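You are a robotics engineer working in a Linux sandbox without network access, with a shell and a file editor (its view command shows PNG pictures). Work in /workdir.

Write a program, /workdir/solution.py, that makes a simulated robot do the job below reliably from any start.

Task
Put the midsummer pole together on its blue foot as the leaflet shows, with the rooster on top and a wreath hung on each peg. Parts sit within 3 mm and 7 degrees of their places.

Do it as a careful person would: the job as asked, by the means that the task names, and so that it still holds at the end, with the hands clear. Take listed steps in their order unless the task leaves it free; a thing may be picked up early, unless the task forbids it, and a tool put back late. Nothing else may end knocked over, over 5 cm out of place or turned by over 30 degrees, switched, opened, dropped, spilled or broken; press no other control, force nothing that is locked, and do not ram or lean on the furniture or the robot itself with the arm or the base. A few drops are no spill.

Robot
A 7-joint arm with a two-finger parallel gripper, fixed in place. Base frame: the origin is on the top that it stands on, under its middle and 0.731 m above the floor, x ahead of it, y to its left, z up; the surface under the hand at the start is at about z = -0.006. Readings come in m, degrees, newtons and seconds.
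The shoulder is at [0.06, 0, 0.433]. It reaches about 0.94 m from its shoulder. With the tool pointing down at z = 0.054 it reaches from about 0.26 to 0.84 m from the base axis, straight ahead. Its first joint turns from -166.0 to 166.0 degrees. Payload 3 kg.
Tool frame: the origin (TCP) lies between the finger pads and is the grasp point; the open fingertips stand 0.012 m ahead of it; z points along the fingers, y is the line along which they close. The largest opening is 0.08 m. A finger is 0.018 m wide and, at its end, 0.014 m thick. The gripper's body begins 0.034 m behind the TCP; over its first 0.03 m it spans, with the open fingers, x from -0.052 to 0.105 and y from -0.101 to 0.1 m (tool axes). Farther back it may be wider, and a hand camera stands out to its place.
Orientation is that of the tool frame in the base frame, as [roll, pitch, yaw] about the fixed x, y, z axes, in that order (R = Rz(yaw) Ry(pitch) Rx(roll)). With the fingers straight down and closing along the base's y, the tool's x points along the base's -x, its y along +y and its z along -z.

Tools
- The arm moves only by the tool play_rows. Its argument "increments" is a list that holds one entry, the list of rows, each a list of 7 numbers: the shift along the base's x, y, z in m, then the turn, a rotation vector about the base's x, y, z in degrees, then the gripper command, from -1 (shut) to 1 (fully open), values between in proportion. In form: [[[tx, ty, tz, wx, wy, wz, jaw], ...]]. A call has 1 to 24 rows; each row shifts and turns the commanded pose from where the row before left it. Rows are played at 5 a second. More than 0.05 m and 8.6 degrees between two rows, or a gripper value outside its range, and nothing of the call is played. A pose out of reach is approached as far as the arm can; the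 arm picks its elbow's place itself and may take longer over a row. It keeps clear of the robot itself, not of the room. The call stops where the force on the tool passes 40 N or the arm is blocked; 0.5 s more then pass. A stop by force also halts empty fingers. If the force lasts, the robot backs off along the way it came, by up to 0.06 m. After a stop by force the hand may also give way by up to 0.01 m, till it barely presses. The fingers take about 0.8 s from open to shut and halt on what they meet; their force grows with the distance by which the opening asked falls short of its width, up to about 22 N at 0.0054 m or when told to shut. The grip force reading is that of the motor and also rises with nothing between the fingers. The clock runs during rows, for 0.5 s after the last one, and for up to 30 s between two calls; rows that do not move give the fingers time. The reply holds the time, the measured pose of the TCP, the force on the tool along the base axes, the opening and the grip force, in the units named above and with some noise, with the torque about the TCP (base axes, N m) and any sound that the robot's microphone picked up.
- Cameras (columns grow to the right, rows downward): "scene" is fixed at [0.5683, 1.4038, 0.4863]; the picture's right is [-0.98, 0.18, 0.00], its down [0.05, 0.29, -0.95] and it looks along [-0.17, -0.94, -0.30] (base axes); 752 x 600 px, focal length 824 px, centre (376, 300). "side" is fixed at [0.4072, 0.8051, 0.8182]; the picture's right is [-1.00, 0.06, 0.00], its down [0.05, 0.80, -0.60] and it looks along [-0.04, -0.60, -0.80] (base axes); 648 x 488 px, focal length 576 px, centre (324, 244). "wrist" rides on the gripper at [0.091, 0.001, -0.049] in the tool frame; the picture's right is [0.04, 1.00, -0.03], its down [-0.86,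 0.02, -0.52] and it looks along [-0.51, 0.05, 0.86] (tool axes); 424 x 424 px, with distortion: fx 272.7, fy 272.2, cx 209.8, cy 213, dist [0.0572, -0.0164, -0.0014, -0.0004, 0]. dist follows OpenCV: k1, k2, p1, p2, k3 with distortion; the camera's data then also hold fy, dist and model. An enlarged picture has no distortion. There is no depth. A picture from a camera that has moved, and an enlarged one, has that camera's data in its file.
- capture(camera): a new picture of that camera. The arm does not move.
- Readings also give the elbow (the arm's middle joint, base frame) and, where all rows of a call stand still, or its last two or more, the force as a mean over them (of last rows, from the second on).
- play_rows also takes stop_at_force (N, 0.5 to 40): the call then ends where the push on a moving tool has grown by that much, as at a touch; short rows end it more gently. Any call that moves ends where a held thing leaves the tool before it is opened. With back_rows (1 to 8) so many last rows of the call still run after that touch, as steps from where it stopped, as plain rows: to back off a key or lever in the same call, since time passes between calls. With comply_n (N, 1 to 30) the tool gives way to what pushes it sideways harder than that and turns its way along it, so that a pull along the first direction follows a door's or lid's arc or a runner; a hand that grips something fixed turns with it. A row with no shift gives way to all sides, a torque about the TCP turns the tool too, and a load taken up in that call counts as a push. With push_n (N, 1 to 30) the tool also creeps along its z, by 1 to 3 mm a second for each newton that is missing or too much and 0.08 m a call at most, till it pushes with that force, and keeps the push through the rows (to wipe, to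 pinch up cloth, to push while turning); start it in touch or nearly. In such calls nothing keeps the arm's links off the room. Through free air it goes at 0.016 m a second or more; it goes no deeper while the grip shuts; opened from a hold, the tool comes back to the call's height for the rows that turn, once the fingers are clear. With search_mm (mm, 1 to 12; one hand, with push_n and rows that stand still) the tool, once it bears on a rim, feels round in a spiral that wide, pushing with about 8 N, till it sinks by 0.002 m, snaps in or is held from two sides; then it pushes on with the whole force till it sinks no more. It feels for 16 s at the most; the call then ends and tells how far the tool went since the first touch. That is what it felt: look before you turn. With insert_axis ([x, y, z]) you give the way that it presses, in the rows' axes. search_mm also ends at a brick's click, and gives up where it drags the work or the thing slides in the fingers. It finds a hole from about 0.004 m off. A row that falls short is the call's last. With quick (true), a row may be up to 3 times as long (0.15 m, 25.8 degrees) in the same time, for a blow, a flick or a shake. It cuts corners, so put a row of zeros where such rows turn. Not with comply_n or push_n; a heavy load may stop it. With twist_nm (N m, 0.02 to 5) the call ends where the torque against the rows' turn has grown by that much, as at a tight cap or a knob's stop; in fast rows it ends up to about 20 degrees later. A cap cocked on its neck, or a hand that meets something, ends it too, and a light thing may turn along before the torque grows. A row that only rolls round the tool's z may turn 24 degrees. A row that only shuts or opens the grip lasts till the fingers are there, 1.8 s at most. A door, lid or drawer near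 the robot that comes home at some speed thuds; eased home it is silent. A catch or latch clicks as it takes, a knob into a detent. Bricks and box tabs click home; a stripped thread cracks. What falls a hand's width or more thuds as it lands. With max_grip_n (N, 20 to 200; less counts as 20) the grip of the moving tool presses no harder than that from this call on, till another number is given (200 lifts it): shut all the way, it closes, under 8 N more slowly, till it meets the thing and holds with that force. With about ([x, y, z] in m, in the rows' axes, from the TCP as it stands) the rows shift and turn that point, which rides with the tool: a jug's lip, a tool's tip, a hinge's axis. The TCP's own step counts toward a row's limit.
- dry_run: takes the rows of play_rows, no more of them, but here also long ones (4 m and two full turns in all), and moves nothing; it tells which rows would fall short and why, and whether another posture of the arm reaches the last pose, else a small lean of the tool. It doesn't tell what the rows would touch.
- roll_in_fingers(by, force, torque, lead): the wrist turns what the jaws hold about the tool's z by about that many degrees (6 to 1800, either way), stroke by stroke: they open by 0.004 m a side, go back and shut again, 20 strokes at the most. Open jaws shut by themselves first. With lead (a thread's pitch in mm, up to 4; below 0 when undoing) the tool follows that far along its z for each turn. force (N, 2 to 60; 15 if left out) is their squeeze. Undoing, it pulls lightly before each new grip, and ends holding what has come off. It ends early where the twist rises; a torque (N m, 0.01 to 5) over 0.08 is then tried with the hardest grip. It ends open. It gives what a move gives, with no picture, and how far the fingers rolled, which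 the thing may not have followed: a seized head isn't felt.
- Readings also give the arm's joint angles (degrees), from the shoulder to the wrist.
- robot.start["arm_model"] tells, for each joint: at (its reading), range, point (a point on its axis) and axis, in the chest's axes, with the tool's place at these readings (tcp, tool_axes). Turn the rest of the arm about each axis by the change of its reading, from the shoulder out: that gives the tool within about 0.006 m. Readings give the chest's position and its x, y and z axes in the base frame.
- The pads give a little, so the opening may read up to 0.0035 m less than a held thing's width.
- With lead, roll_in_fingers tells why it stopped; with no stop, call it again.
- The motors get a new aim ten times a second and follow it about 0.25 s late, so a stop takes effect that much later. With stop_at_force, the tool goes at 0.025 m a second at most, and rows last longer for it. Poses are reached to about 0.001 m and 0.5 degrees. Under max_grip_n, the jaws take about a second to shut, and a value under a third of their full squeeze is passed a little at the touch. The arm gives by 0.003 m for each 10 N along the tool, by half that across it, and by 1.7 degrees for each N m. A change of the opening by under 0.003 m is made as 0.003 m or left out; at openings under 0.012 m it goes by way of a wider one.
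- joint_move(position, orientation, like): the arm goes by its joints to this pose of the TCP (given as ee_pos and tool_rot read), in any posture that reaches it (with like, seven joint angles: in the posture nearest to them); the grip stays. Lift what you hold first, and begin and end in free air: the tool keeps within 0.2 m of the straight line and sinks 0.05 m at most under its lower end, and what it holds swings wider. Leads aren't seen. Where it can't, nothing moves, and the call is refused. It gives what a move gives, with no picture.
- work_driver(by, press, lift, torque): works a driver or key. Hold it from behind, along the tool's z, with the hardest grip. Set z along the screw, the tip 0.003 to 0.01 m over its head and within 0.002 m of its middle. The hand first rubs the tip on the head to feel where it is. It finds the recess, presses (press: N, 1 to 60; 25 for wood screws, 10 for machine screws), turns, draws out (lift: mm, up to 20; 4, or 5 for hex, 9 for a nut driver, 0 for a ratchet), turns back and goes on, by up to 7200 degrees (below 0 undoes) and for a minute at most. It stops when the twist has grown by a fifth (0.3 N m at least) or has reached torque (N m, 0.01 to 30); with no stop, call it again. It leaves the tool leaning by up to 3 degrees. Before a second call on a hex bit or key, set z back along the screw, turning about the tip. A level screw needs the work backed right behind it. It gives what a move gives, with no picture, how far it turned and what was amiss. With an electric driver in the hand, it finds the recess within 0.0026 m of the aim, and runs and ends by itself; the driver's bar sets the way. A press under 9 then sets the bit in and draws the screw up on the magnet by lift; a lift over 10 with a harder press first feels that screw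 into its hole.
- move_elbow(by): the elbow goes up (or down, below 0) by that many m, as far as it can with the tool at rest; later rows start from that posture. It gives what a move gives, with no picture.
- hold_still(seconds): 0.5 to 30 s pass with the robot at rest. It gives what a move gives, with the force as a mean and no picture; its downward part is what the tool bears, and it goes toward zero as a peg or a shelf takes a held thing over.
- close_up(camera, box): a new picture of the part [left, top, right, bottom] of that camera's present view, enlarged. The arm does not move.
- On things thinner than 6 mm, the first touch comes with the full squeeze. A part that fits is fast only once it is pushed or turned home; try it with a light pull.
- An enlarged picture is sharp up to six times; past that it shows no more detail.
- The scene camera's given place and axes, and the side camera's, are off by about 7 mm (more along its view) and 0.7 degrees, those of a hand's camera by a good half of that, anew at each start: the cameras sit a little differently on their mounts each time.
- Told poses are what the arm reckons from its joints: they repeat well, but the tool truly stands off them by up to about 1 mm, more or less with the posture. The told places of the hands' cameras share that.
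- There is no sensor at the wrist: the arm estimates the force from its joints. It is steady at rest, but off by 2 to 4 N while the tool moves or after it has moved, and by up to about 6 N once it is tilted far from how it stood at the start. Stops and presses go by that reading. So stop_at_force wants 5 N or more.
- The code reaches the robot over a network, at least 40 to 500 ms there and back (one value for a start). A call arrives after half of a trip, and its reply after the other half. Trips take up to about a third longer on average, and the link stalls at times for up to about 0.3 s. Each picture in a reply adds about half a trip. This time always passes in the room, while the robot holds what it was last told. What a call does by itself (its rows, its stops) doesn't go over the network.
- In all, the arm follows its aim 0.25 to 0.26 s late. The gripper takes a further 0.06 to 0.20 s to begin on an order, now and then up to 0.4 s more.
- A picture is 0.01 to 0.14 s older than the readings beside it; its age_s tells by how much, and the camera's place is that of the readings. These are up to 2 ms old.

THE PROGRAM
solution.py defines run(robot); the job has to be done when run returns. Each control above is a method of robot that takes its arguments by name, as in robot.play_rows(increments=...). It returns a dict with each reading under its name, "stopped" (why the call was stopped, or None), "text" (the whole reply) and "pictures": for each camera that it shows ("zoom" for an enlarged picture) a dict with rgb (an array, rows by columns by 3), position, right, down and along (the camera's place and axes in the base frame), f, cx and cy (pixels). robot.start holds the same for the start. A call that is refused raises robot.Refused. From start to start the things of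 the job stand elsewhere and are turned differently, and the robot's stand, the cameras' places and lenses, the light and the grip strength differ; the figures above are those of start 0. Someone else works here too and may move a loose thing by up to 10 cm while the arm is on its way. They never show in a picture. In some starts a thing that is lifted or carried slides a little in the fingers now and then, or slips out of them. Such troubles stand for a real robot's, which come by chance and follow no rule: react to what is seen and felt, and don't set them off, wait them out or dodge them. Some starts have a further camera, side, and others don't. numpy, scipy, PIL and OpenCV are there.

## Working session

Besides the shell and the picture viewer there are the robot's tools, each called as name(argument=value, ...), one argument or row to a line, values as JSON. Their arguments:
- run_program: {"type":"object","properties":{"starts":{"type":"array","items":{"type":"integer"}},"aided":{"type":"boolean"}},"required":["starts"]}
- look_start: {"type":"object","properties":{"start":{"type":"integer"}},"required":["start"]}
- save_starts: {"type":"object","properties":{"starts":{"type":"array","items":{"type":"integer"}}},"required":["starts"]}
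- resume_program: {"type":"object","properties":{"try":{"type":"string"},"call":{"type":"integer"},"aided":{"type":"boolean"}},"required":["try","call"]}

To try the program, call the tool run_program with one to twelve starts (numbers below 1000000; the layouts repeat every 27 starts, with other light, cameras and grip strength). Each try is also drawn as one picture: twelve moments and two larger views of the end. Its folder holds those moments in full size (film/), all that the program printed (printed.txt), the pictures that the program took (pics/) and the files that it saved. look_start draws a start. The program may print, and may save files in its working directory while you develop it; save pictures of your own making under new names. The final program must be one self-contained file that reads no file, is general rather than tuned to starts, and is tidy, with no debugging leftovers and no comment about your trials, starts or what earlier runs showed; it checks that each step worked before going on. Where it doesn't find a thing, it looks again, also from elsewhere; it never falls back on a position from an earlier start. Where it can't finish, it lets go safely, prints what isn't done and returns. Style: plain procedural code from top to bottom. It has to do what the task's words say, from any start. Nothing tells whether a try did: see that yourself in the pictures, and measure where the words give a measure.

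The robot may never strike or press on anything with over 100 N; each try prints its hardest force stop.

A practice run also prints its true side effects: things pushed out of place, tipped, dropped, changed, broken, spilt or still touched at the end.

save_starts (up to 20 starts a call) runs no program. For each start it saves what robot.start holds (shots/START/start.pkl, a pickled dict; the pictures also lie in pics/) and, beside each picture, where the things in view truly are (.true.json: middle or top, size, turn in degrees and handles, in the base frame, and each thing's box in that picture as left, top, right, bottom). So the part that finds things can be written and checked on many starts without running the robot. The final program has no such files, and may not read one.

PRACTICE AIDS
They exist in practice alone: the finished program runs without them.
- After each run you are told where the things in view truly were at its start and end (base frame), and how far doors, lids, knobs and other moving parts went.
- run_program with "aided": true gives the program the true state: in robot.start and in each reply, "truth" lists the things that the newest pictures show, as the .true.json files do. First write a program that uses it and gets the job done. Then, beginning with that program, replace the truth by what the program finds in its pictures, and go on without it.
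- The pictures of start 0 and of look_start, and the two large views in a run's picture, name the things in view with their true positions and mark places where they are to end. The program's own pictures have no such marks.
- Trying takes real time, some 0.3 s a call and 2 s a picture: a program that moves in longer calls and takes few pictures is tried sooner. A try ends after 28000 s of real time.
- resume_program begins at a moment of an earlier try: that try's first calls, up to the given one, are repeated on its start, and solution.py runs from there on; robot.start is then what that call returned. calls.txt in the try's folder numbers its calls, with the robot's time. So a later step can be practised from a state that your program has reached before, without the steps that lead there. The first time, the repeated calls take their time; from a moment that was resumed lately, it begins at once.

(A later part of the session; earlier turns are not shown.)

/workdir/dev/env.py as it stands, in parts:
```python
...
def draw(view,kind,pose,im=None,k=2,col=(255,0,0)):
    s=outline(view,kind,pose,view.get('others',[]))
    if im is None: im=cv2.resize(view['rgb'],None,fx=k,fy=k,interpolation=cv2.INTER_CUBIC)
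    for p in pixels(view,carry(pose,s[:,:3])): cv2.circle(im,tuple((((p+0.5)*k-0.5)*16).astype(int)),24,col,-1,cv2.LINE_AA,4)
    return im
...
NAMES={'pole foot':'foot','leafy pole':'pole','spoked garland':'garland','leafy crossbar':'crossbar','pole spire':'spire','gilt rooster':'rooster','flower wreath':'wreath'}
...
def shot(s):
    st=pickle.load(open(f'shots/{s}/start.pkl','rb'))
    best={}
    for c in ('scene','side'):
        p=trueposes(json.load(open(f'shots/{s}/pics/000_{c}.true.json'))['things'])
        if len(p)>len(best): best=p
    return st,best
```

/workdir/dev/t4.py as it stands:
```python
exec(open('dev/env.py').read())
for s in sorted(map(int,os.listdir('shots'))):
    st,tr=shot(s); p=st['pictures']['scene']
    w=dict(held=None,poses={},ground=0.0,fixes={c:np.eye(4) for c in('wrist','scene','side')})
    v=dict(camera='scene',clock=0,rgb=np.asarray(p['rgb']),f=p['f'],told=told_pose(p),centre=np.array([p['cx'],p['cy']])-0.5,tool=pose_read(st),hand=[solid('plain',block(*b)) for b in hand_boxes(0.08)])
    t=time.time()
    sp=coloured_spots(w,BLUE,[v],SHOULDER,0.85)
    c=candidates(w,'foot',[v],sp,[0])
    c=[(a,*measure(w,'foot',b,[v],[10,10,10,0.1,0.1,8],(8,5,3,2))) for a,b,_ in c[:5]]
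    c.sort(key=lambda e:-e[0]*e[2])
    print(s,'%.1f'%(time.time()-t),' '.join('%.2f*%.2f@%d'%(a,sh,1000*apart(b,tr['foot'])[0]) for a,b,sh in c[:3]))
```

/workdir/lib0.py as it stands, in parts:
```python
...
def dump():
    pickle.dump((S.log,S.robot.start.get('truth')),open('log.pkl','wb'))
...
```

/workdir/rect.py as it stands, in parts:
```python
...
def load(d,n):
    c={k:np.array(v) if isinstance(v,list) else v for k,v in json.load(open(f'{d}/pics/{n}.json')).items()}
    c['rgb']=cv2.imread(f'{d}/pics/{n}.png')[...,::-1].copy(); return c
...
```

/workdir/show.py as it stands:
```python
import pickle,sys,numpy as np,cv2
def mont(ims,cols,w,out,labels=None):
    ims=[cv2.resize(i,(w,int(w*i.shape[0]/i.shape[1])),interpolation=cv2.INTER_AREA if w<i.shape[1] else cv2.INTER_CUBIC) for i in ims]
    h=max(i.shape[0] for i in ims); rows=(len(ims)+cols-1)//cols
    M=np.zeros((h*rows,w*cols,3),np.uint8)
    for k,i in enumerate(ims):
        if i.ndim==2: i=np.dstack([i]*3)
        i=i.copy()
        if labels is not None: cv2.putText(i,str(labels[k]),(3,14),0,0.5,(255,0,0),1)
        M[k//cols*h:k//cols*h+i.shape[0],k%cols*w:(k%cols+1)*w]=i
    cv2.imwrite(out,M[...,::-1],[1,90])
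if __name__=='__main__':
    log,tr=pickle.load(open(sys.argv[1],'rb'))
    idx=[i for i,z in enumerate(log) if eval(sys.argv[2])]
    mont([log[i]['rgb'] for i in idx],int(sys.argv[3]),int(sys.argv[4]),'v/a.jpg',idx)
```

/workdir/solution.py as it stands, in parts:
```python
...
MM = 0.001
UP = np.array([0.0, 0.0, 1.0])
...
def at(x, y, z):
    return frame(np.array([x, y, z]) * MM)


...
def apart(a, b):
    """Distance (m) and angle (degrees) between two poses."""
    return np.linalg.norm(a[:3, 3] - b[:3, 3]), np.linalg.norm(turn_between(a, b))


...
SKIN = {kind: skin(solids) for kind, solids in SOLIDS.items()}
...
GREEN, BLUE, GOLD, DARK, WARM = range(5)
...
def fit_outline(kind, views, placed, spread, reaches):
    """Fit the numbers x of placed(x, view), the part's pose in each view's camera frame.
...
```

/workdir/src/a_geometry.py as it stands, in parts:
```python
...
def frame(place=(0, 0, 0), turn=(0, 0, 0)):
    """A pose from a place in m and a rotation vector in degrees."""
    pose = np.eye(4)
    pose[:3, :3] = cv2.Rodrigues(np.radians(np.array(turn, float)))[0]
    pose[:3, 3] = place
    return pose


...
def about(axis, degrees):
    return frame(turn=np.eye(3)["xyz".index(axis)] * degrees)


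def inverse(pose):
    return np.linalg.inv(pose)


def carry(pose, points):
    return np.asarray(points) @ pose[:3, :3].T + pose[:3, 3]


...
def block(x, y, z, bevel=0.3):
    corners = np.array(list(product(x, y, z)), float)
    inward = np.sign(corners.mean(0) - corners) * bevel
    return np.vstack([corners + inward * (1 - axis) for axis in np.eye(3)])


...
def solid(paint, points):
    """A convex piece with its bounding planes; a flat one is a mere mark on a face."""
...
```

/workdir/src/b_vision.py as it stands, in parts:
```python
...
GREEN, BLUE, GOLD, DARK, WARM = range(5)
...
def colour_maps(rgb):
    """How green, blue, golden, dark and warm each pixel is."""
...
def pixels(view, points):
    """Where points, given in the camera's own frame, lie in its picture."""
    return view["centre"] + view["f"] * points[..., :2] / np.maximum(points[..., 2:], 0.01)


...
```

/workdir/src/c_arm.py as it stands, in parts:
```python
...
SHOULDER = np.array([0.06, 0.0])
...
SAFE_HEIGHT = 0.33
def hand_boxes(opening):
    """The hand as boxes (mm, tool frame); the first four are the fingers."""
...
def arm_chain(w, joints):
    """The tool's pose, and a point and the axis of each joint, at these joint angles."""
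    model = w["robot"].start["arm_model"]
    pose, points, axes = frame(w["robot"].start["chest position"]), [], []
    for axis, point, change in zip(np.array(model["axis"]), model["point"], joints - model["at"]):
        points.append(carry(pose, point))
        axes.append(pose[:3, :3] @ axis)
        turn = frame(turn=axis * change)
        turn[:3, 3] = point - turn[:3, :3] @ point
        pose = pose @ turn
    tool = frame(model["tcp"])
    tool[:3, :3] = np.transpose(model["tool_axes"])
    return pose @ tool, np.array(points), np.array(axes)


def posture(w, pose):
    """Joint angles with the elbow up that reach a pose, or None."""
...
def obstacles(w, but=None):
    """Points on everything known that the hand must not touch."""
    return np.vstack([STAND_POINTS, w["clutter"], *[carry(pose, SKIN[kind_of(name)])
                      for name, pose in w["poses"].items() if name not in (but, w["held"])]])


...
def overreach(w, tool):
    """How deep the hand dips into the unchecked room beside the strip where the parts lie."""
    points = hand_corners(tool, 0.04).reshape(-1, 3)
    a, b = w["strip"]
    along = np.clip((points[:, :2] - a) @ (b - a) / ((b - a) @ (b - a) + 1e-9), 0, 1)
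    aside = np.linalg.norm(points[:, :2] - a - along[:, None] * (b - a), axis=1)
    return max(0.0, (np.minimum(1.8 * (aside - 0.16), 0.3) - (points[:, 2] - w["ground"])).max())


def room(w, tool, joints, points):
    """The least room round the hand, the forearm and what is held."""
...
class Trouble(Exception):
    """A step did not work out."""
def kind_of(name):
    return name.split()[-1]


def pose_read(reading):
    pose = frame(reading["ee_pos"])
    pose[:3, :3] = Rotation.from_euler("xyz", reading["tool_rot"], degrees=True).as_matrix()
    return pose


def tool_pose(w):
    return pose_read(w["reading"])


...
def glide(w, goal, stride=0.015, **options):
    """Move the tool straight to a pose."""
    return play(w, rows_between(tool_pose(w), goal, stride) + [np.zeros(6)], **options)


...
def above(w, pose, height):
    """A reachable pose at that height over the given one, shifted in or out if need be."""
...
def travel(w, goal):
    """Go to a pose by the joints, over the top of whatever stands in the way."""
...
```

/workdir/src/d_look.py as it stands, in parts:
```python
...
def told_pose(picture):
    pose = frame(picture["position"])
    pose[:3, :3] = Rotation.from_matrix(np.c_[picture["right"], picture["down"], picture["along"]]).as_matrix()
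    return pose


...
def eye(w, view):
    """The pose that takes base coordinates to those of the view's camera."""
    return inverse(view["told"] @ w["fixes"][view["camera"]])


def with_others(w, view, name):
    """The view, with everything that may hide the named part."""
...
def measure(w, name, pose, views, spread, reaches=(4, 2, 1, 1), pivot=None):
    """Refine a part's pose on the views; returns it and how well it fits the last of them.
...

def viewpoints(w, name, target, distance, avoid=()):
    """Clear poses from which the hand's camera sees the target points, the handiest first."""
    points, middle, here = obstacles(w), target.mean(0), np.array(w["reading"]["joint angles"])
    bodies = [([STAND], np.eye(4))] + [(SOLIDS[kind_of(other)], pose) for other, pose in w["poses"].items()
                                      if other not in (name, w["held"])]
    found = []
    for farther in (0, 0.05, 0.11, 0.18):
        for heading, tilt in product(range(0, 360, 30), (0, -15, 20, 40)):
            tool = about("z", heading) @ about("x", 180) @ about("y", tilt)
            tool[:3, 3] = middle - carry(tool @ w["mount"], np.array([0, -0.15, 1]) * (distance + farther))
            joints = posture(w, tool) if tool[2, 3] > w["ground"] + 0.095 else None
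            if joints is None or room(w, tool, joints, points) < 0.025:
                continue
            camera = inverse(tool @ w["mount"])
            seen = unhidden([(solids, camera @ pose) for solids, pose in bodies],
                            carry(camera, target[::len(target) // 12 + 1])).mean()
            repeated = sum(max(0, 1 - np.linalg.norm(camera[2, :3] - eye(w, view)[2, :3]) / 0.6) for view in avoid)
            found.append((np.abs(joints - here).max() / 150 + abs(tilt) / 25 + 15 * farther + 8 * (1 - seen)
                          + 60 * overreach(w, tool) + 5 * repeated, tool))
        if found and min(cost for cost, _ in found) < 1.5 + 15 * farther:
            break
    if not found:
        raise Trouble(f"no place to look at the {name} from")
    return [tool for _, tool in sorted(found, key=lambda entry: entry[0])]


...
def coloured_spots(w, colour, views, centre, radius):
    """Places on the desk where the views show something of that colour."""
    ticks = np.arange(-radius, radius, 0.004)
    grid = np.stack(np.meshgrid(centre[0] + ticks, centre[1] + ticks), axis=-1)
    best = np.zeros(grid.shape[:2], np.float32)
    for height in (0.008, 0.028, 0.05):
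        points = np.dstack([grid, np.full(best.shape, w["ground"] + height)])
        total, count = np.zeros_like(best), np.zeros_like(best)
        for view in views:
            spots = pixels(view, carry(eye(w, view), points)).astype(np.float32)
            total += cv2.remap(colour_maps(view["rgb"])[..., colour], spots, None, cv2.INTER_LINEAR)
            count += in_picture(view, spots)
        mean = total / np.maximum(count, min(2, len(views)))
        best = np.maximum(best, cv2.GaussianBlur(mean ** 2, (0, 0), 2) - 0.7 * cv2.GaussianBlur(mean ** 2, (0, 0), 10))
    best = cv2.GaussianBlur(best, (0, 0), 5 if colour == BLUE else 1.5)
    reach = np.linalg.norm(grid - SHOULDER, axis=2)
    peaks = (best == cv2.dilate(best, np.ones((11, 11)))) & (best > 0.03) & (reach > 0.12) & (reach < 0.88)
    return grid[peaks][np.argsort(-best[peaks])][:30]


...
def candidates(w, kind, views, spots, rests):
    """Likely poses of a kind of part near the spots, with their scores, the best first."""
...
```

View /workdir/v/a.jpg

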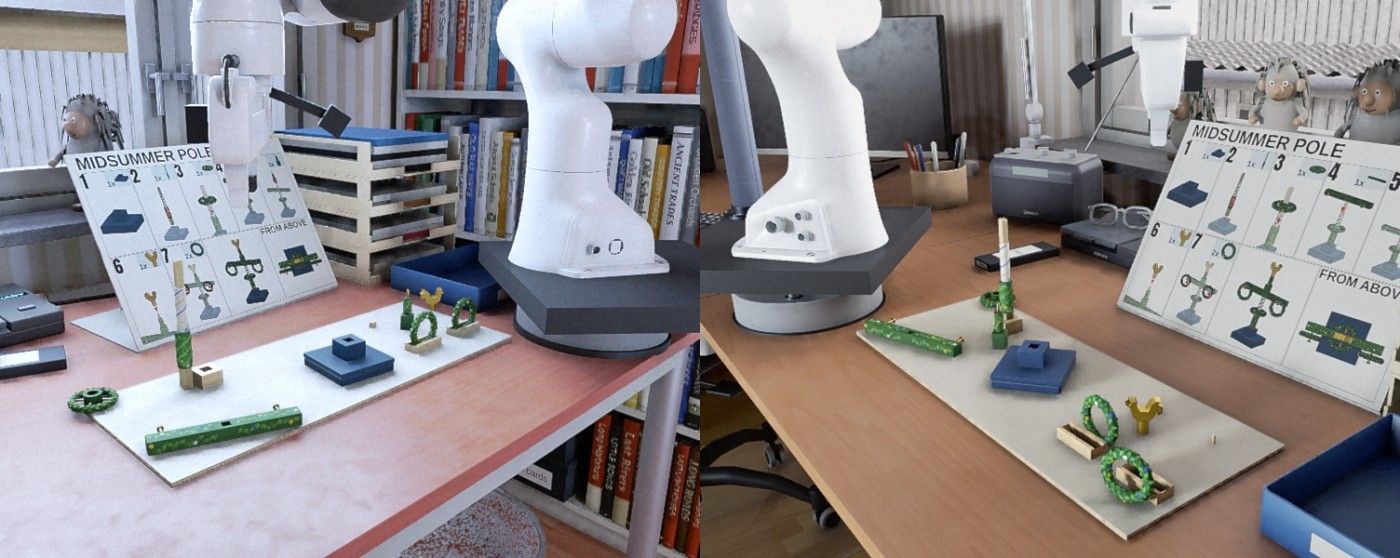

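```bash
cd /workdir && python3 - <<'E'
exec(open('dev/env.py').read())
ims=[]
for s in (6,23):
    st,tr=shot(s); p=st['pictures']['scene']
    w=dict(held=None,poses={},ground=0.0,fixes={c:np.eye(4) for c in('wrist','scene','side')})
    v=dict(camera='scene',clock=0,rgb=np.asarray(p['rgb']),f=p['f'],told=told_pose(p),centre=np.array([p['cx'],p['cy']])-0.5,tool=pose_read(st),hand=[solid('plain',block(*b)) for b in hand_boxes(0.08)])
    sp=coloured_spots(w,BLUE,[v],SHOULDER,0.85); sp=[q for q in sp if np.linalg.norm(q-tr['foot'][:2,3])<0.2]; print([q-tr['foot'][:2,3] for q in sp])
    c=candidates(w,'foot',[v],sp,[0])
    im=draw(v,'foot',eye(w,v)@c[0][1],k=4); q=pixels(v,carry(eye(w,v),tr['foot'][:3,3])).astype(int)
    ims.append(im[4*(q[1]-80):4*(q[1]+60),4*(q[0]-80):4*(q[0]+80)]); ims.append((255*colour_maps(v['rgb'])[q[1]-80:q[1]+60,q[0]-80:q[0]+80,BLUE]).astype(np.uint8))
mont(ims,4,400,'v/a.jpg')
E
```

```text
[array([0.  , 0.05])]
[array([ 0.02, -0.04])]
```

View /workdir/v/a.jpg

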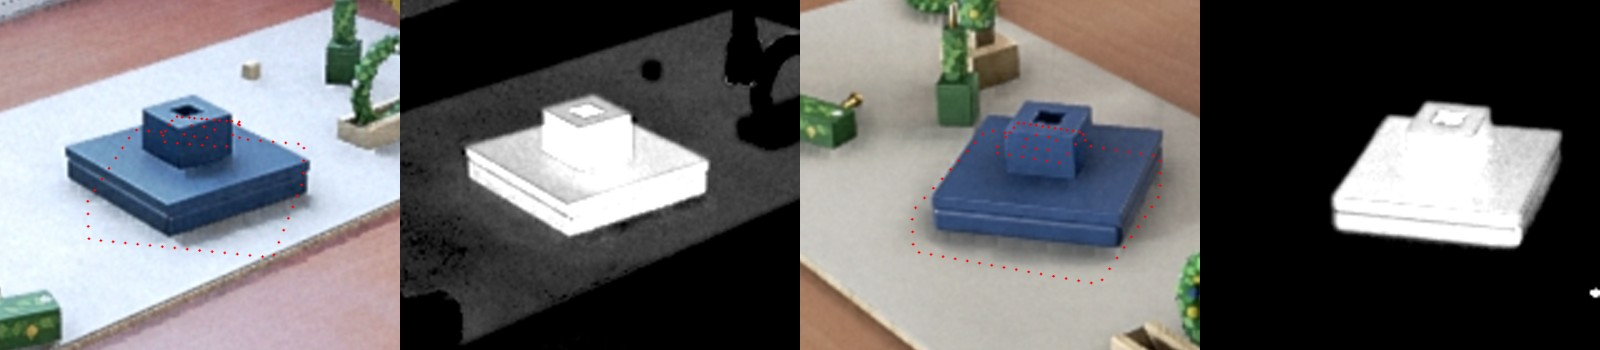

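```bash
cd /workdir && python3 - <<'E'
p='src/d_look.py'; s=open(p).read()
s=s.replace('''        mean = total / np.maximum(count, min(2, len(views)))
        best = np.maximum(best, cv2.GaussianBlur(mean ** 2, (0, 0), 2) - 0.7 * cv2.GaussianBlur(mean ** 2, (0, 0), 10))
    best = cv2.GaussianBlur(best, (0, 0), 5 if colour == BLUE else 1.5)
''','''        agreed = (total / np.maximum(count, min(2, len(views)))) ** 2
        best = np.maximum(best, cv2.GaussianBlur(agreed, (0, 0), grain) - 0.7 * cv2.GaussianBlur(agreed, (0, 0), 5 * grain))
    best = cv2.GaussianBlur(best, (0, 0), 0.75 * grain)
''').replace('''    best = np.zeros(grid.shape[:2], np.float32)
    for height in (0.008, 0.028, 0.05):''','''    best = np.zeros(grid.shape[:2], np.float32)
    grain, heights = (8, [0.018]) if colour == BLUE else (2, [0.008, 0.028, 0.05])
    for height in heights:''')
open(p,'w').write(s)
E
python3 - < dev/t4.py | awk '{printf "%s %s %s | ", $1,$3,$4}'
```

```text
0 0.61*0.78@35 0.32*0.35@749 | 1 0.87*0.88@28 0.54*0.23@799 | 2 0.76*0.79@21 0.13*0.14@325 | 3 0.69*0.72@20 0.09*0.19@314 | 4 0.82*0.83@18 0.54*0.26@755 | 5 0.53*0.79@21 0.56*0.30@353 | 6 0.59*0.79@34 0.20*0.45@548 | 7 0.70*0.76@15 0.38*0.09@357 | 8 0.53*0.80@27 0.40*0.39@883 | 9 0.78*0.80@29 0.35*0.32@866 | 10 0.56*0.61@27 0.40*0.09@319 | 11 0.79*0.76@20 0.53*0.25@725 | 12 0.62*0.75@9 0.49*0.33@388 | 13 0.81*0.82@27 0.40*0.26@401 | 14 0.83*0.83@41 0.48*0.27@369 | 15 0.71*0.78@43 0.33*0.19@357 | 16 0.69*0.71@20 0.47*0.14@355 | 17 0.76*0.72@36 0.57*0.34@368 | 18 0.77*0.69@10 0.39*0.21@339 | 19 0.53*0.67@40 0.21*0.14@362 | 20 0.57*0.60@25 0.57*0.25@302 | 21 0.68*0.66@15 0.20*0.31@268 | 22 0.73*0.77@16 0.19*0.36@396 | 23 0.79*0.71@38 0.20*0.28@457 | 24 0.63*0.74@31 0.24*0.24@548 | 25 0.70*0.77@26 0.15*0.28@376 | 26 0.85*0.84@27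 0.53*0.33@988 | 27 0.66*0.76@16 0.27*0.22@533 | 28 0.69*0.79@13 0.13*0.29@426 | 29 0.65*0.82@18 0.35*0.16@345 | 30 0.56*0.76@34 0.21*0.25@435 | 31 0.82*0.79@24 0.54*0.11@370 | 32 0.84*0.77@23 0.55*0.28@898 | 33 0.77*0.78@21 0.45*0.28@793 | 1000 0.77*0.75@16 0.19*0.24@403 | 1001 0.70*0.81@45 0.45*0.30@397 | 1002 0.87*0.82@26 0.24*0.36@1288 | 50003 0.85*0.81@23 0.63*0.33@863 | 
```

```bash
cd /workdir && python3 - <<'E'
exec(open('dev/env.py').read())
import collections
im=np.full((900,1200,3),255,np.uint8)
cols={}
rng=np.random.default_rng(1)
best=collections.defaultdict(list)
for s in range(27):
    st,tr=shot(s); things={}
    for c in ('scene','side','wrist'):
        for t in json.load(open(f'shots/{s}/pics/000_{c}.true.json'))['things']:
            if 'size' in t: things[t['name'],tuple(t['centre'])]=t
    b=[t for t in things.values() if 'board' in t['name'] and 'mids' in t['name']][0]
    B=inverse(frame(b['centre'])@about('z',b['yaw']))
    P=np.array([p[:2,3] for p in tr.values()]); m=P.mean(0); u=np.linalg.svd(P-m)[2][0]; q=(P-m)@u; a,bb=m+u*q.min(),m+u*q.max()
    for t in things.values():
        T=frame(t['centre'])@about('z',t['yaw']); sx,sy,_=np.array(t['size'])/2
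        if t['name']=='flower wreath': sy=0.005
        c=np.array([(sx,sy,0),(-sx,sy,0),(-sx,-sy,0),(sx,-sy,0)])
        col=cols.setdefault(t['name'],tuple(int(x) for x in rng.integers(0,220,3)))
        pp=(carry(B@T,c)[:,:2]*(800,-800)+(600,560)).astype(np.int32)
        cv2.polylines(im,[pp],True,col,1)
        if t['name'] not in NAMES:
            e=np.vstack([np.linspace(c[i],c[i-1],20) for i in range(4)]); e=carry(T,e)[:,:2]
            al=np.clip((e-a)@(bb-a)/((bb-a)@(bb-a)),0,1); best[t['name']].append((np.linalg.norm(e-a-al[:,None]*(bb-a),axis=1).min(),t['foot_top_z'][1]))
    cv2.circle(im,tuple((carry(B,(0.06,0,0))[:2]*(800,-800)+(600,560)).astype(int)),4,(0,0,0),-1)
for k,v in best.items(): print(k,len(v),np.array(min(v)),np.median([a for a,b in v]).round(2))
cv2.imwrite('v/a.jpg',im)
E
```

```text
Traceback (most recent call last):
  File "<stdin>", line 12, in <module>
IndexError: list index out of range
```

View /workdir/v/a.jpg

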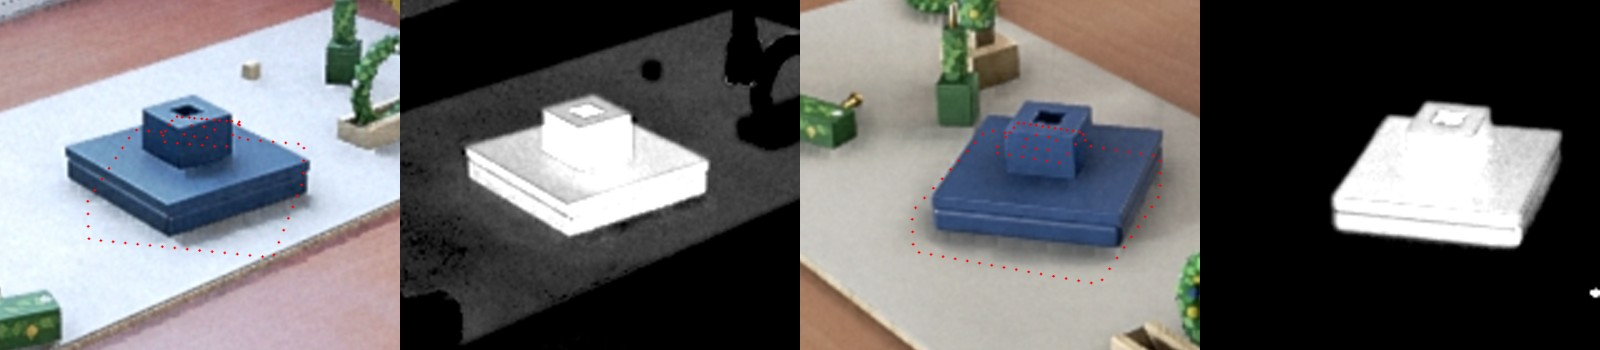

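```bash
cd /workdir && cat > dev/t5.py <<'E'
exec(open('dev/env.py').read())
import collections
im=np.full((800,1200,3),255,np.uint8)
cols={}
rng=np.random.default_rng(1)
best=collections.defaultdict(list)
for s in range(27):
    st,tr=shot(s); things={}
    for c in ('scene','side','wrist'):
        for t in json.load(open(f'shots/{s}/pics/000_{c}.true.json'))['things']:
            if 'size' in t: things[t['name'],tuple(t['centre'])]=t
    b=[t for t in things.values() if 'board' in t['name'] and 'mids' in t['name']]
    if not b: continue
    b=b[0]
    B=inverse(frame(b['centre'])@about('z',b['yaw']))
    P=np.array([p[:2,3] for p in tr.values()]); m=P.mean(0); u=np.linalg.svd(P-m)[2][0]; q=(P-m)@u; a,bb=m+u*q.min(),m+u*q.max()
    for t in things.values():
        T=frame(t['centre'])@about('z',t['yaw']); sx,sy,_=np.array(t['size'])/2
        if t['name']=='flower wreath': sy=0.005
        c=np.array([(sx,sy,0),(-sx,sy,0),(-sx,-sy,0),(sx,-sy,0)])
        col=cols.setdefault(t['name'],tuple(int(x) for x in rng.integers(0,220,3)))
        pp=(carry(B@T,c)[:,:2]*(800,-800)+(600,500)).astype(np.int32)
        cv2.polylines(im,[pp],True,col,1)
        if t['name'] not in NAMES:
            e=np.vstack([np.linspace(c[i],c[i-1],20) for i in range(4)]); e=carry(T,e)[:,:2]
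            al=np.clip((e-a)@(bb-a)/((bb-a)@(bb-a)),0,1); best[t['name']].append((np.linalg.norm(e-a-al[:,None]*(bb-a),axis=1).min(),t['foot_top_z'][1]))
    cv2.circle(im,tuple((carry(B,(0.06,0,0))[:2]*(800,-800)+(600,500)).astype(int)),4,(0,0,0),-1)
for k,v in best.items(): print(k,len(v),np.array(min(v)),np.median([a for a,b in v]).round(2))
cv2.imwrite('v/a.jpg',im)
E
python3 - < dev/t5.py
```

```text
midsummer pole leaflet 12 [0.18 0.26] 0.21
midsummer pole board 22 [0.   0.03] 0.02
stack of papers 3 [0.25 0.25] 0.25
blue folder 1 [0.25 0.26] 0.25
black folder 2 [0.25 0.23] 0.25
pocket diary 5 [0.14 0.01] 0.18
disc player 2 [0.33 0.04] 0.34
shaggy troll figure 2 [0.54 0.33] 0.56
folded glasses 1 [0.39 0.08] 0.39
ink pad 1 [0.45 0.01] 0.45
mobile phone 1 [0.45 0.  ] 0.45
```

View /workdir/v/a.jpg

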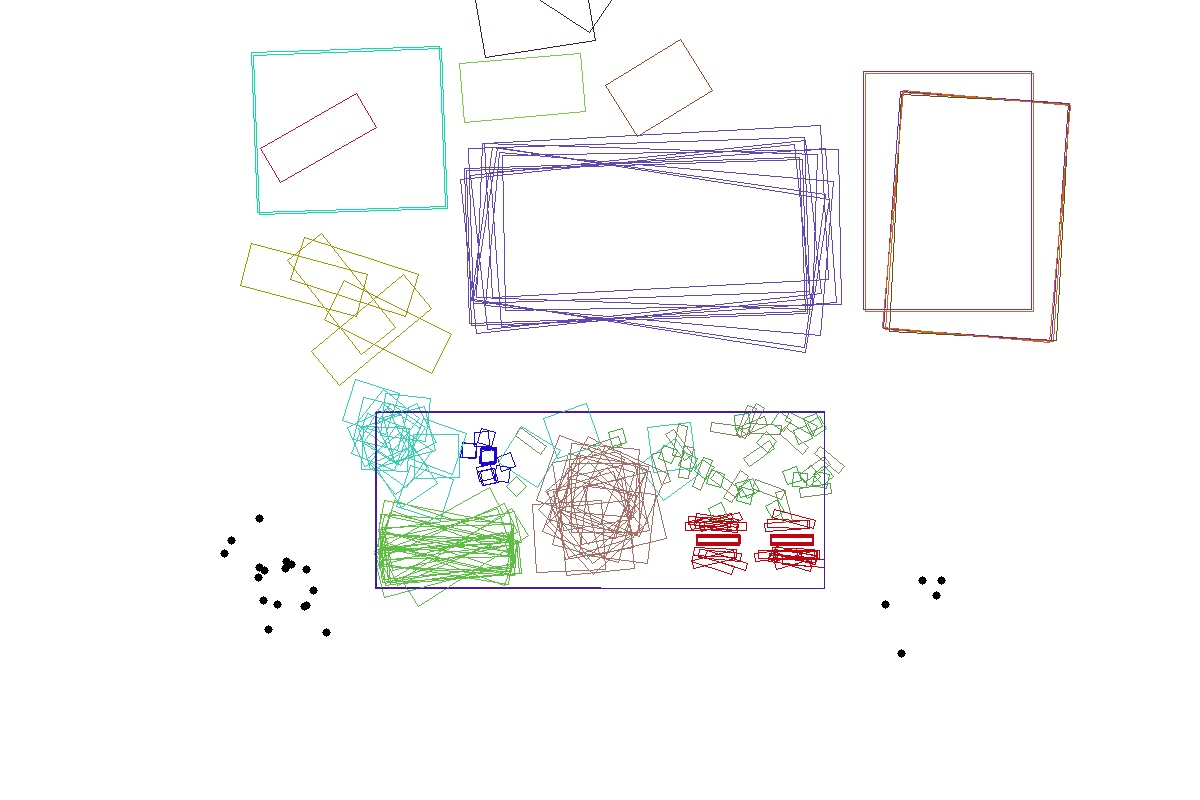

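```bash
cd /workdir && python3 - <<'E'
p='src/c_arm.py'; s=open(p).read()
s=s.replace("np.minimum(1.8 * (aside - 0.16), 0.3)","np.minimum(3.5 * (aside - 0.15), 0.29)")
open(p,'w').write(s)
p='src/d_look.py'; s=open(p).read()
s=s.replace('''def viewpoints(w,''','''def pointing(heading, tilt):
    """The hand turned downward, with its camera toward the heading and raised by the tilt."""
    return about("z", heading) @ about("x", 180) @ about("y", tilt)


def aimed(w, spot, heading, tilt, distance):
    """The tool's pose at which the hand's camera has the spot in view from that distance."""
    tool = pointing(heading, tilt)
    return frame(spot - carry(tool @ w["mount"], np.array([0, -0.15, 1]) * distance)) @ tool


def viewpoints(w,''').replace('''            tool = about("z", heading) @ about("x", 180) @ about("y", tilt)
            tool[:3, 3] = middle - carry(tool @ w["mount"], np.array([0, -0.15, 1]) * (distance + farther))
''','''            tool = aimed(w, middle, heading, tilt, distance + farther)
''')
open(p,'w').write(s)
E
cat > src/e_survey.py <<'E'


def look_down(w, spot, heading, tilt):
    """A wide picture of the desk round a spot; the heading counts from the arm's direction."""
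    azimuth = np.degrees(np.arctan2(*(spot - SHOULDER)[::-1]))
    travel(w, above(w, aimed(w, np.r_[spot, w["ground"] + 0.015], azimuth + heading, tilt, 0.35), 0.24))
    return take_view(w, "wrist")


def likely_feet(w, view):
    """Poses at which one view seems to show the foot, with their scores, the best first."""
    found = []
    for score, pose, _ in candidates(w, "foot", [view], coloured_spots(w, BLUE, [view], SHOULDER, 0.85), [0])[:5]:
        pose, share = measure(w, "foot", pose, [view], (10, 10, 3, 0.1, 0.1, 8), (8, 5, 3, 3))
        found.append((score * share, pose))
    return sorted(found, key=lambda entry: -entry[0])


def find_foot(w):
    """Look with the hand's camera where the fixed one hints at the foot, then all round."""
    hints = [pose[:2, 3] for _, pose in likely_feet(w, take_view(w, "scene"))[:2]]
    round_about = [SHOULDER + about("z", angle)[:2, 0] * 0.45 for angle in (0, 40, 80, -40, -80)]
    for spot in hints + round_about:
        w["strip"] = (spot, spot)
        try:
            found = likely_feet(w, look_down(w, spot, 180, 5))
        except Trouble:
            continue
        if found and found[0][0] > 0.35:
            return found[0][1]
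    raise Trouble("the foot was not found")


def calibrate(w, foot):
    """Measure the foot, and how the hand's camera truly sits, from several sides."""
    w["strip"] = (foot[:2, 3], foot[:2, 3])
    wide, close = [], []
    for heading, tilt in ((90, 25), (180, 40), (180, 5), (270, 25), (355, 5)):
        try:
            wide.append(look_down(w, foot[:2, 3], heading, tilt))
        except Trouble:
            continue
        view = take_view(w, "wrist", carry(foot, SKIN["foot"]), 0.022)
        close.append({**with_others(w, view, "foot"), "number": len(close)})

    def placed(x, view):
        slack = frame(x[10:].reshape(-1, 3)[view["number"]] * MM)
        return inverse(view["told"] @ frame(x[4:7] * MM, x[7:10])) @ slack @ foot @ frame(x[:3] * MM, UP * x[3])

    spread = [10, 10, 10, 5, 3, 3, 5, 0.5, 0.5, 0.5] + [0.25] * 3 * len(close)
    x, shares = fit_outline("foot", close, placed, spread, (20, 12, 8, 4, 2, 1, 1))
    if len(close) < 3 or shares.min() < 0.45:
        raise Trouble("the pictures of the foot disagree")
    w["fixes"]["wrist"] = frame(x[4:7] * MM, x[7:10])
    w["poses"]["foot"] = foot @ frame(x[:3] * MM, UP * x[3])
    w["ground"] = w["poses"]["foot"][2, 3]
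    return wide


def align_scene(w, name):
    """Correct the fixed camera's pose by a part whose pose is known."""
    pose, kind = w["poses"][name], kind_of(name)
    view = with_others(w, take_view(w, "scene", carry(pose, SKIN[kind]), 0.04), name)
    x, shares = fit_outline(kind, [view], lambda x, view: inverse(frame(x[:3] * MM, x[3:])) @ eye(w, view) @ pose,
                            (7, 7, 12, 0.7, 0.7, 0.7), (35, 25, 15, 8, 4, 2, 1.5, 1.5))
    if shares[0] > 0.4:
        w["fixes"]["scene"] = w["fixes"]["scene"] @ frame(x[:3] * MM, x[3:])
    return shares[0] > 0.4


def survey_views(w, views):
    """Add pictures of both ends of the row in which the parts lie."""
    centre = w["poses"]["foot"][:2, 3]
    spots = coloured_spots(w, GREEN, views, centre, 0.3)[:10] - centre
    along = np.linalg.svd(np.vstack([spots, (MM, 0)]))[2][0]
    w["strip"] = (centre - 0.27 * along, centre + 0.27 * along)
    for end in (centre - 0.21 * along, centre + 0.21 * along):
        taken = []
        for _ in range(3):
            try:
                travel(w, viewpoints(w, None, np.r_[end, w["ground"] + 0.02][None], 0.33, taken)[0])
            except Trouble:
                break
            taken.append(take_view(w, "wrist"))
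        views = views + taken
    return views
E
cat > dev/hooks.py <<'E'


import pickle,time
np.set_printoptions(precision=2,suppress=True,linewidth=200)
NAMES={'pole foot':'foot','leafy pole':'pole','spoked garland':'garland','leafy crossbar':'crossbar','pole spire':'spire','gilt rooster':'rooster','flower wreath':'wreath'}
def truepose(t):
    k=NAMES[t['name']]; c=np.array(t['centre'])
    T=frame(c)@about('z',t['yaw'])
    if k=='wreath': return T@about('x',90)
    return T@at(*dict(foot=(0,0,-20),pole=(0,0,-81.5),garland=(0,0,-7),crossbar=(0,11,-7.5),spire=(0,0,-31.5),rooster=(0.7,0,-21))[k])
def trueposes(things):
    out={};ws=0
    for t in things:
        if t['name'] in NAMES:
            n=NAMES[t['name']]
            if n=='wreath': n=['first','second'][ws]+' wreath'; ws+=1
            out[n]=truepose(t)
    return out
E
cat > dev/collect.py <<'E'
def run(robot):
    global take_view
    st=robot.start
    w=dict(robot=robot,reading=st,opening=0.08,held=None,grip=None,clutter=np.zeros((0,3)),poses={},ground=0.0,
           mount=inverse(pose_read(st))@told_pose(st['pictures']['wrist']),fixes={c:np.eye(4) for c in st['pictures']})
    log=[]; tv=take_view; S=dict(tag='find',truth=trueposes(st['truth']))
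    def take_view(w,cam,pts=None,*a):
        v=tv(w,cam,pts,*a); v['tag']=S['tag'] if pts is not None or S['tag']=='find' else 'wide'; v['truth']=dict(S['truth']); log.append(v); return v
    def upd():
        for n,P in trueposes(robot.capture(camera='scene')['truth']).items():
            if n in S['truth'] and apart(P,S['truth'][n])[0]>0.003: print('MOVED',n,apart(P,S['truth'][n]),w['reading']['clock'],'hand',tool_pose(w)[:3,3]-P[:3,3])
            S['truth'][n]=P
    glide(w,above(w,tool_pose(w),SAFE_HEIGHT),0.03)
    foot=find_foot(w); S['tag']='calib'
    views=calibrate(w,foot); S['tag']='align'
    print('align',align_scene(w,'foot'))
    views=survey_views(w,views); upd()
    foot=w['poses']['foot']
    w['poses']={**S['truth'],'foot':foot}
    for n in list(w['poses'])[1:]:
        vs=[]; S['tag']=n
        for k in range(2):
            pts=carry(w['poses'][n],SKIN[kind_of(n)])
            try: travel(w,viewpoints(w,n,pts,0.24 if n in('pole','crossbar') else 0.18,vs)[0])
            except Trouble as e: print('trouble',e,n); continue
            vs.append(take_view(w,'wrist',pts,0.015))
    upd()
    pickle.dump((log,{k:v for k,v in w.items() if k not in('robot','reading')}),open('log.pkl','wb'))
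E
cat src/*.py dev/hooks.py dev/collect.py > solution.py
```

```text
(no output)
```

run_program(
  starts=[0,3,9,21],
  aided=true,
)

```text
start 0: the program ran to its end; ended at 100 s after 64 calls; force stops 0; side effects: none; picture: runs/010_start0/film.png
truly, at the start (base frame, m): pole foot middle [0.419, 0.272, 0.02], turned -117.0 degrees; leafy pole middle [0.516, 0.367, 0.081], turned -114.0 degrees; spoked garland middle [0.624, 0.449, 0.007], turned -147.0 degrees; leafy crossbar middle [0.47, 0.448, 0.007], turned 66.0 degrees; pole spire middle [0.277, 0.053, 0.031], turned -40.0 degrees; gilt rooster middle [0.327, 0.131, 0.021], turned 17.0 degrees; flower wreath middle [0.297, 0.167, 0.026], turned 46.0 degrees; flower wreath middle [0.222, 0.106, 0.026], turned 54.0 degrees; midsummer pole leaflet middle [0.623, 0.013, 0.126], turned -122.0 degrees; midsummer pole board middle [0.404, 0.27, 0.007], turned -126.0 degrees; stack of papers middle [0.413, -0.32, 0.241], turned -130.0 degrees; blue folder middle [0.411, -0.321, 0.255], turned -129.0 degrees; black folder middle [0.415, -0.319, 0.228], turned -130.0 degrees; disc player play key middle [0.857, 0.184, 0.034], slid to -0.0 (shut 0.0, open 0.002); stack of papers middle [0.414, -0.319, 0.215], turned -131.0 degrees
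truly, at the end (base frame, m): pole foot middle [0.419, 0.272, 0.02], turned -117.0 degrees; leafy pole middle [0.516, 0.367, 0.081], turned -114.0 degrees; spoked garland middle [0.624, 0.449, 0.007], turned -147.0 degrees; leafy crossbar middle [0.47, 0.448, 0.007], turned 66.0 degrees; pole spire middle [0.277, 0.053, 0.031], turned -40.0 degrees; gilt rooster middle [0.327, 0.131, 0.021], turned 17.0 degrees; flower wreath middle [0.297, 0.167, 0.026], turned 46.0 degrees; flower wreath middle [0.222, 0.106, 0.026], turned 54.0 degrees; midsummer pole board middle [0.404, 0.27, 0.007], turned -126.0 degrees; midsummer pole leaflet middle [0.623, 0.013, 0.126], turned -122.0 degrees; in tray middle [0.17, -0.149, 0.016], turned -130.0 degrees
truly, parts that move: disc player play key slides from 0 (shut) to 2 (open) mm: -0 at the start, -0 to -0 on the way, -0 at the end; disc player lid turns from 0 (shut) to 75 (open) degrees: -0 at the start, -0 to -0 on the way, -0 at the end
align True

start 3: the program ran to its end; ended at 91 s after 65 calls; force stops 0; side effects: none; picture: runs/010_start3/film.png
truly, at the start (base frame, m): pole foot middle [0.082, -0.399, 0.018], turned 103.0 degrees; leafy pole middle [0.179, -0.297, 0.079], turned 169.0 degrees; spoked garland middle [0.225, -0.209, 0.005], turned -120.0 degrees; leafy crossbar middle [0.063, -0.26, 0.005], turned 92.0 degrees; pole spire middle [0.159, -0.738, 0.029], turned -6.0 degrees; gilt rooster middle [0.089, -0.671, 0.019], turned -135.0 degrees; flower wreath middle [0.048, -0.601, 0.024], turned 87.0 degrees; flower wreath middle [0.043, -0.693, 0.024], turned -94.0 degrees; disc player play key middle [0.516, -0.24, 0.032], slid to -0.0 (shut 0.0, open 0.002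); midsummer pole leaflet middle [0.448, -0.518, 0.124], turned -96.0 degrees; folded glasses middle [0.571, -0.123, 0.053], turned -63.0 degrees; disc player middle [0.577, -0.163, 0.011], turned -91.0 degrees; disc player lid middle [0.575, -0.122, 0.027], turned to -0.0 degrees (shut 0.0, open 75.0); pocket diary middle [0.342, -0.035, 0.0], turned -125.0 degrees; mobile phone middle [0.629, -0.394, -0.004], turned -3.0 degrees; tall troll figure middle [0.773, -0.23, 0.22], turned -126.0 degrees
truly, at the end (base frame, m): pole foot middle [0.082, -0.399, 0.018], turned 103.0 degrees; leafy pole middle [0.179, -0.297, 0.079], turned 169.0 degrees; spoked garland middle [0.225, -0.209, 0.005], turned -120.0 degrees; leafy crossbar middle [0.063, -0.26, 0.005], turned 92.0 degrees; pole spire middle [0.159, -0.738, 0.029], turned -6.0 degrees; gilt rooster middle [0.089, -0.671, 0.019], turned -135.0 degrees; flower wreath middle [0.048, -0.601, 0.024], turned 87.0 degrees; flower wreath middle [0.043, -0.693, 0.024], turned -94.0 degrees; in tray middle [0.172, -0.921, 0.014], turned -93.0 degrees; midsummer pole board middle [0.105, -0.455, 0.005], turned -93.0 degrees; midsummer pole leaflet middle [0.448, -0.518, 0.124], turned -96.0 degrees; stack of papers middle [0.467, -0.91, 0.152], turned -93.0 degrees; orange folder middle [0.469, -0.909, 0.133], turned -92.0 degrees; stack of papers middle [0.47, -0.911, 0.142], turned -94.0 degrees; stack of papers middle [0.469, -0.908, 0.078], turned -94.0 degrees; stack of papers middle [0.47, -0.908, 0.088], turned -92.0 degrees
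truly, parts that move: disc player play key slides from 0 (shut) to 2 (open) mm: -0 at the start, -0 to -0 on the way, -0 at the end; disc player lid turns from 0 (shut) to 75 (open) degrees: -0 at the start, -0 to -0 on the way, -0 at the end; radio aerial tip slides from 0 (shut) to 170 (open) mm: 0 at the start, 0 to 0 on the way, 0 at the end
align True

start 9: the program ran to its end; ended at 91 s after 66 calls; force stops 0; side effects: none; picture: runs/010_start9/film.png
truly, at the start (base frame, m): pole foot middle [0.42, 0.273, 0.017], turned 116.0 degrees; leafy pole middle [0.576, 0.33, 0.078], turned 48.0 degrees; spoked garland middle [0.699, 0.385, 0.002], turned -150.0 degrees; leafy crossbar middle [0.506, 0.426, 0.004], turned 35.0 degrees; pole spire middle [0.312, 0.007, 0.028], turned 160.0 degrees; gilt rooster middle [0.27, 0.025, 0.018], turned 84.0 degrees; flower wreath middle [0.308, 0.173, 0.023], turned 49.0 degrees; flower wreath middle [0.241, 0.095, 0.023], turned 47.0 degrees; midsummer pole board middle [0.421, 0.25, 0.004], turned -132.0 degrees
truly, at the end (base frame, m): pole foot middle [0.42, 0.273, 0.017], turned 116.0 degrees; leafy pole middle [0.576, 0.33, 0.078], turned 48.0 degrees; spoked garland middle [0.699, 0.385, 0.002], turned -150.0 degrees; leafy crossbar middle [0.506, 0.426, 0.004], turned 35.0 degrees; pole spire middle [0.312, 0.007, 0.028], turned 160.0 degrees; gilt rooster middle [0.27, 0.025, 0.018], turned 84.0 degrees; flower wreath middle [0.308, 0.173, 0.023], turned 49.0 degrees; flower wreath middle [0.241, 0.095, 0.023], turned 47.0 degrees; midsummer pole board middle [0.421, 0.25, 0.004], turned -132.0 degrees; in tray middle [0.182, -0.155, 0.013], turned -132.0 degrees;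 midsummer pole leaflet middle [0.637, -0.014, 0.123], turned -130.0 degrees; black folder middle [0.421, -0.33, 0.199], turned -132.0 degrees; black folder middle [0.422, -0.331, 0.225], turned -131.0 degrees; stack of papers middle [0.421, -0.331, 0.212], turned -133.0 degrees; stack of papers middle [0.42, -0.332, 0.238], turned -131.0 degrees; blue folder middle [0.418, -0.333, 0.252], turned -130.0 degrees
truly, parts that move: disc player play key slides from 0 (shut) to 2 (open) mm: -0 at the start, -0 to -0 on the way, -0 at the end; disc player lid turns from 0 (shut) to 75 (open) degrees: -0 at the start, -0 to -0 on the way, -0 at the end
align True

start 21: the program ran to its end; ended at 51 s after 43 calls; force stops 0; side effects: none; picture: runs/010_start21/film.png
truly, at the start (base frame, m): pole foot middle [0.441, -0.295, 0.021], turned 130.0 degrees; leafy pole middle [0.349, -0.105, 0.083], turned -142.0 degrees; spoked garland middle [0.352, 0.004, 0.006], turned -163.0 degrees; leafy crossbar middle [0.25, -0.144, 0.009], turned 139.0 degrees; pole spire middle [0.697, -0.403, 0.027], turned 78.0 degrees; gilt rooster middle [0.498, -0.38, 0.022], turned 148.0 degrees; flower wreath middle [0.46, -0.414, 0.027], turned 128.0 degrees; flower wreath middle [0.506, -0.513, 0.027], turned 115.0 degrees; disc player play key middle [0.575, 0.166, 0.035], slid to -0.0 (shut 0.0, open 0.002); folded glasses middle [0.539, 0.29, 0.057], turned -22.0 degrees; disc player middle [0.57, 0.264, 0.014], turned -50.0 degrees; disc player lid middle [0.542, 0.293, 0.03], turned to -0.0 degrees (shut 0.0, open 75.0); tall troll figure middle [0.782, 0.333, 0.224], turned -4.0 degrees; midsummer pole leaflet middle [0.717, -0.102, 0.128],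 turned -49.0 degrees; mobile phone middle [0.764, 0.12, 0.0], turned 34.0 degrees; radio aerial middle [0.523, 0.462, 0.235], turned to -0.0 degrees (shut 0.0, open 115.0)
truly, at the end (base frame, m): pole foot middle [0.441, -0.295, 0.021], turned 130.0 degrees; leafy pole middle [0.349, -0.105, 0.083], turned -142.0 degrees; spoked garland middle [0.352, 0.004, 0.006], turned -163.0 degrees; leafy crossbar middle [0.25, -0.144, 0.009], turned 139.0 degrees; pole spire middle [0.697, -0.403, 0.027], turned 78.0 degrees; gilt rooster middle [0.498, -0.38, 0.022], turned 148.0 degrees; flower wreath middle [0.46, -0.414, 0.027], turned 128.0 degrees; flower wreath middle [0.506, -0.513, 0.027], turned 115.0 degrees; midsummer pole board middle [0.407, -0.267, 0.008], turned -52.0 degrees; pocket diary middle [0.288, 0.149, 0.003], turned -98.0 degrees; midsummer pole leaflet middle [0.717, -0.102, 0.128], turned -49.0 degrees
truly, parts that move: disc player play key slides from 0 (shut) to 2 (open) mm: -0 at the start, -0 to -0 on the way, -0 at the end; disc player lid turns from 0 (shut) to 75 (open) degrees: -0 at the start, -0 to -0 on the way, -0 at the end; radio aerial turns from 0 (shut) to 115 (open) degrees: -0 at the start, -0 to -0 on the way, -0 at the end
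align True
trouble no clear way garland
trouble no clear way garland
trouble no clear way spire
trouble no clear way spire
trouble no clear way rooster
trouble no clear way rooster
trouble no clear way first wreath
trouble no clear way first wreath
trouble no clear way second wreath
trouble no clear way second wreath
```

```bash
cd /workdir && cat >> dev/env.py <<'E'
class Fake:
    class Refused(Exception): pass
    def __init__(s,st): s.start=st; s.T=pose_read(st); s.q=np.array(st['joint angles'],float); s.width=0.08; s.clock=0; s.n=0
    def read(s):
        s.clock+=1
        return {'ee_pos':s.T[:3,3].copy(),'tool_rot':Rotation.from_matrix(s.T[:3,:3]).as_euler('xyz',degrees=True),'joint angles':s.q.copy(),'width':s.width,'stopped':None,'clock':s.clock,'force':[0,0,0]}
    def joint_move(s,position,orientation,like):
        s.T=pose_read({'ee_pos':position,'tool_rot':orientation}); s.q=np.array(like); s.n+=1; return s.read()
def fake_world(s,poses=None):
    st,tr=shot(s); r=Fake(st); tr=poses or tr
    w=dict(robot=r,reading=st,opening=0.08,held=None,grip=None,clutter=np.zeros((0,3)),poses=tr,ground=tr['foot'][2,3],mount=inverse(pose_read(st))@told_pose(st['pictures']['wrist']),fixes={c:np.eye(4) for c in st['pictures']})
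    P=np.array([p[:2,3] for p in tr.values()]); m=P.mean(0); u=np.linalg.svd(P-m)[2][0]; q=(P-m)@u; w['strip']=(m+u*q.min(),m+u*q.max())
    return w
def put(w,T):
    r=w['robot']; r.T=T; r.q=posture(w,T); w['reading']=r.read()
E
python3 - <<'E'
exec(open('dev/env.py').read())
log,W=pickle.load(open('runs/010_start21/log.pkl','rb'))
w=fake_world(21); w.update(W); put(w,log[-1]['tool'])
print(log[-1]['tag'],log[-1]['tool'],w['reading'])
for h in (0.14,0.22,0.33,0.43): print(above(w,log[-1]['tool'],h)[:3,3],posture(w,above(w,log[-1]['tool'],h)))
print(room(w,log[-1]['tool'],w['reading']['joint angles'],obstacles(w)),overreach(w,log[-1]['tool']),w['strip'])
print(w['robot'].start['arm_model']['range'])
E
```

```text
crossbar [[ 0.96  0.   -0.26  0.3 ]
 [ 0.   -1.   -0.   -0.15]
 [-0.26  0.   -0.96  0.18]
 [ 0.    0.    0.    1.  ]] {'ee_pos': array([ 0.3 , -0.15,  0.18]), 'tool_rot': array([179.79,  15.29,   0.07]), 'joint angles': array([ -31.26,   -1.74,   -0.2 ,  167.88,  -17.51,   27.99, -195.07]), 'width': 0.08, 'stopped': None, 'clock': 1, 'force': [0, 0, 0]}
[ 0.3  -0.15  0.18] [ -31.26   -1.74   -0.2   167.88  -17.51   27.99 -195.07]
[ 0.3  -0.15  0.18] [ -31.26   -1.74   -0.2   167.88  -17.51   27.99 -195.07]
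[ 0.3  -0.15  0.18] [ -31.26   -1.74   -0.2   167.88  -17.51   27.99 -195.07]
[ 0.3  -0.15  0.18] [ -31.26   -1.74   -0.2   167.88  -17.51   27.99 -195.07]
0.03875363636742478 0.0 (array([ 0.25, -0.11]), array([ 0.63, -0.48]))
[[-164.0, 164.0], [-99.0, 99.0], [-164.0, 164.0], [6.0, 174.0], [-164.0, 164.0], [-33.0, 179.0], [-209.0, 119.0]]
```

```bash
cd /workdir && python3 - <<'E'
exec(open('dev/env.py').read())
log,W=pickle.load(open('runs/010_start21/log.pkl','rb'))
w=fake_world(21); w.update(W); put(w,log[-1]['tool'])
w['robot'].start['arm_model']['range']=[[a-30,b+30] for a,b in w['robot'].start['arm_model']['range']]
T=log[-1]['tool']
for dz in (0,0.04,0.15,0.25): print(posture(w,frame((0,0,dz))@T))
E
```

```text
[ -31.26   -1.74   -0.2   167.88  -17.51   27.99 -195.07]
[ -30.    -11.56   -0.17  168.57  -13.13   36.92 -198.8 ]
[ -28.35  -31.9    -0.13  164.26   -8.54   61.34 -203.54]
[ -27.63  -40.46   -0.08  154.37   -7.42   79.7  -205.59]
```

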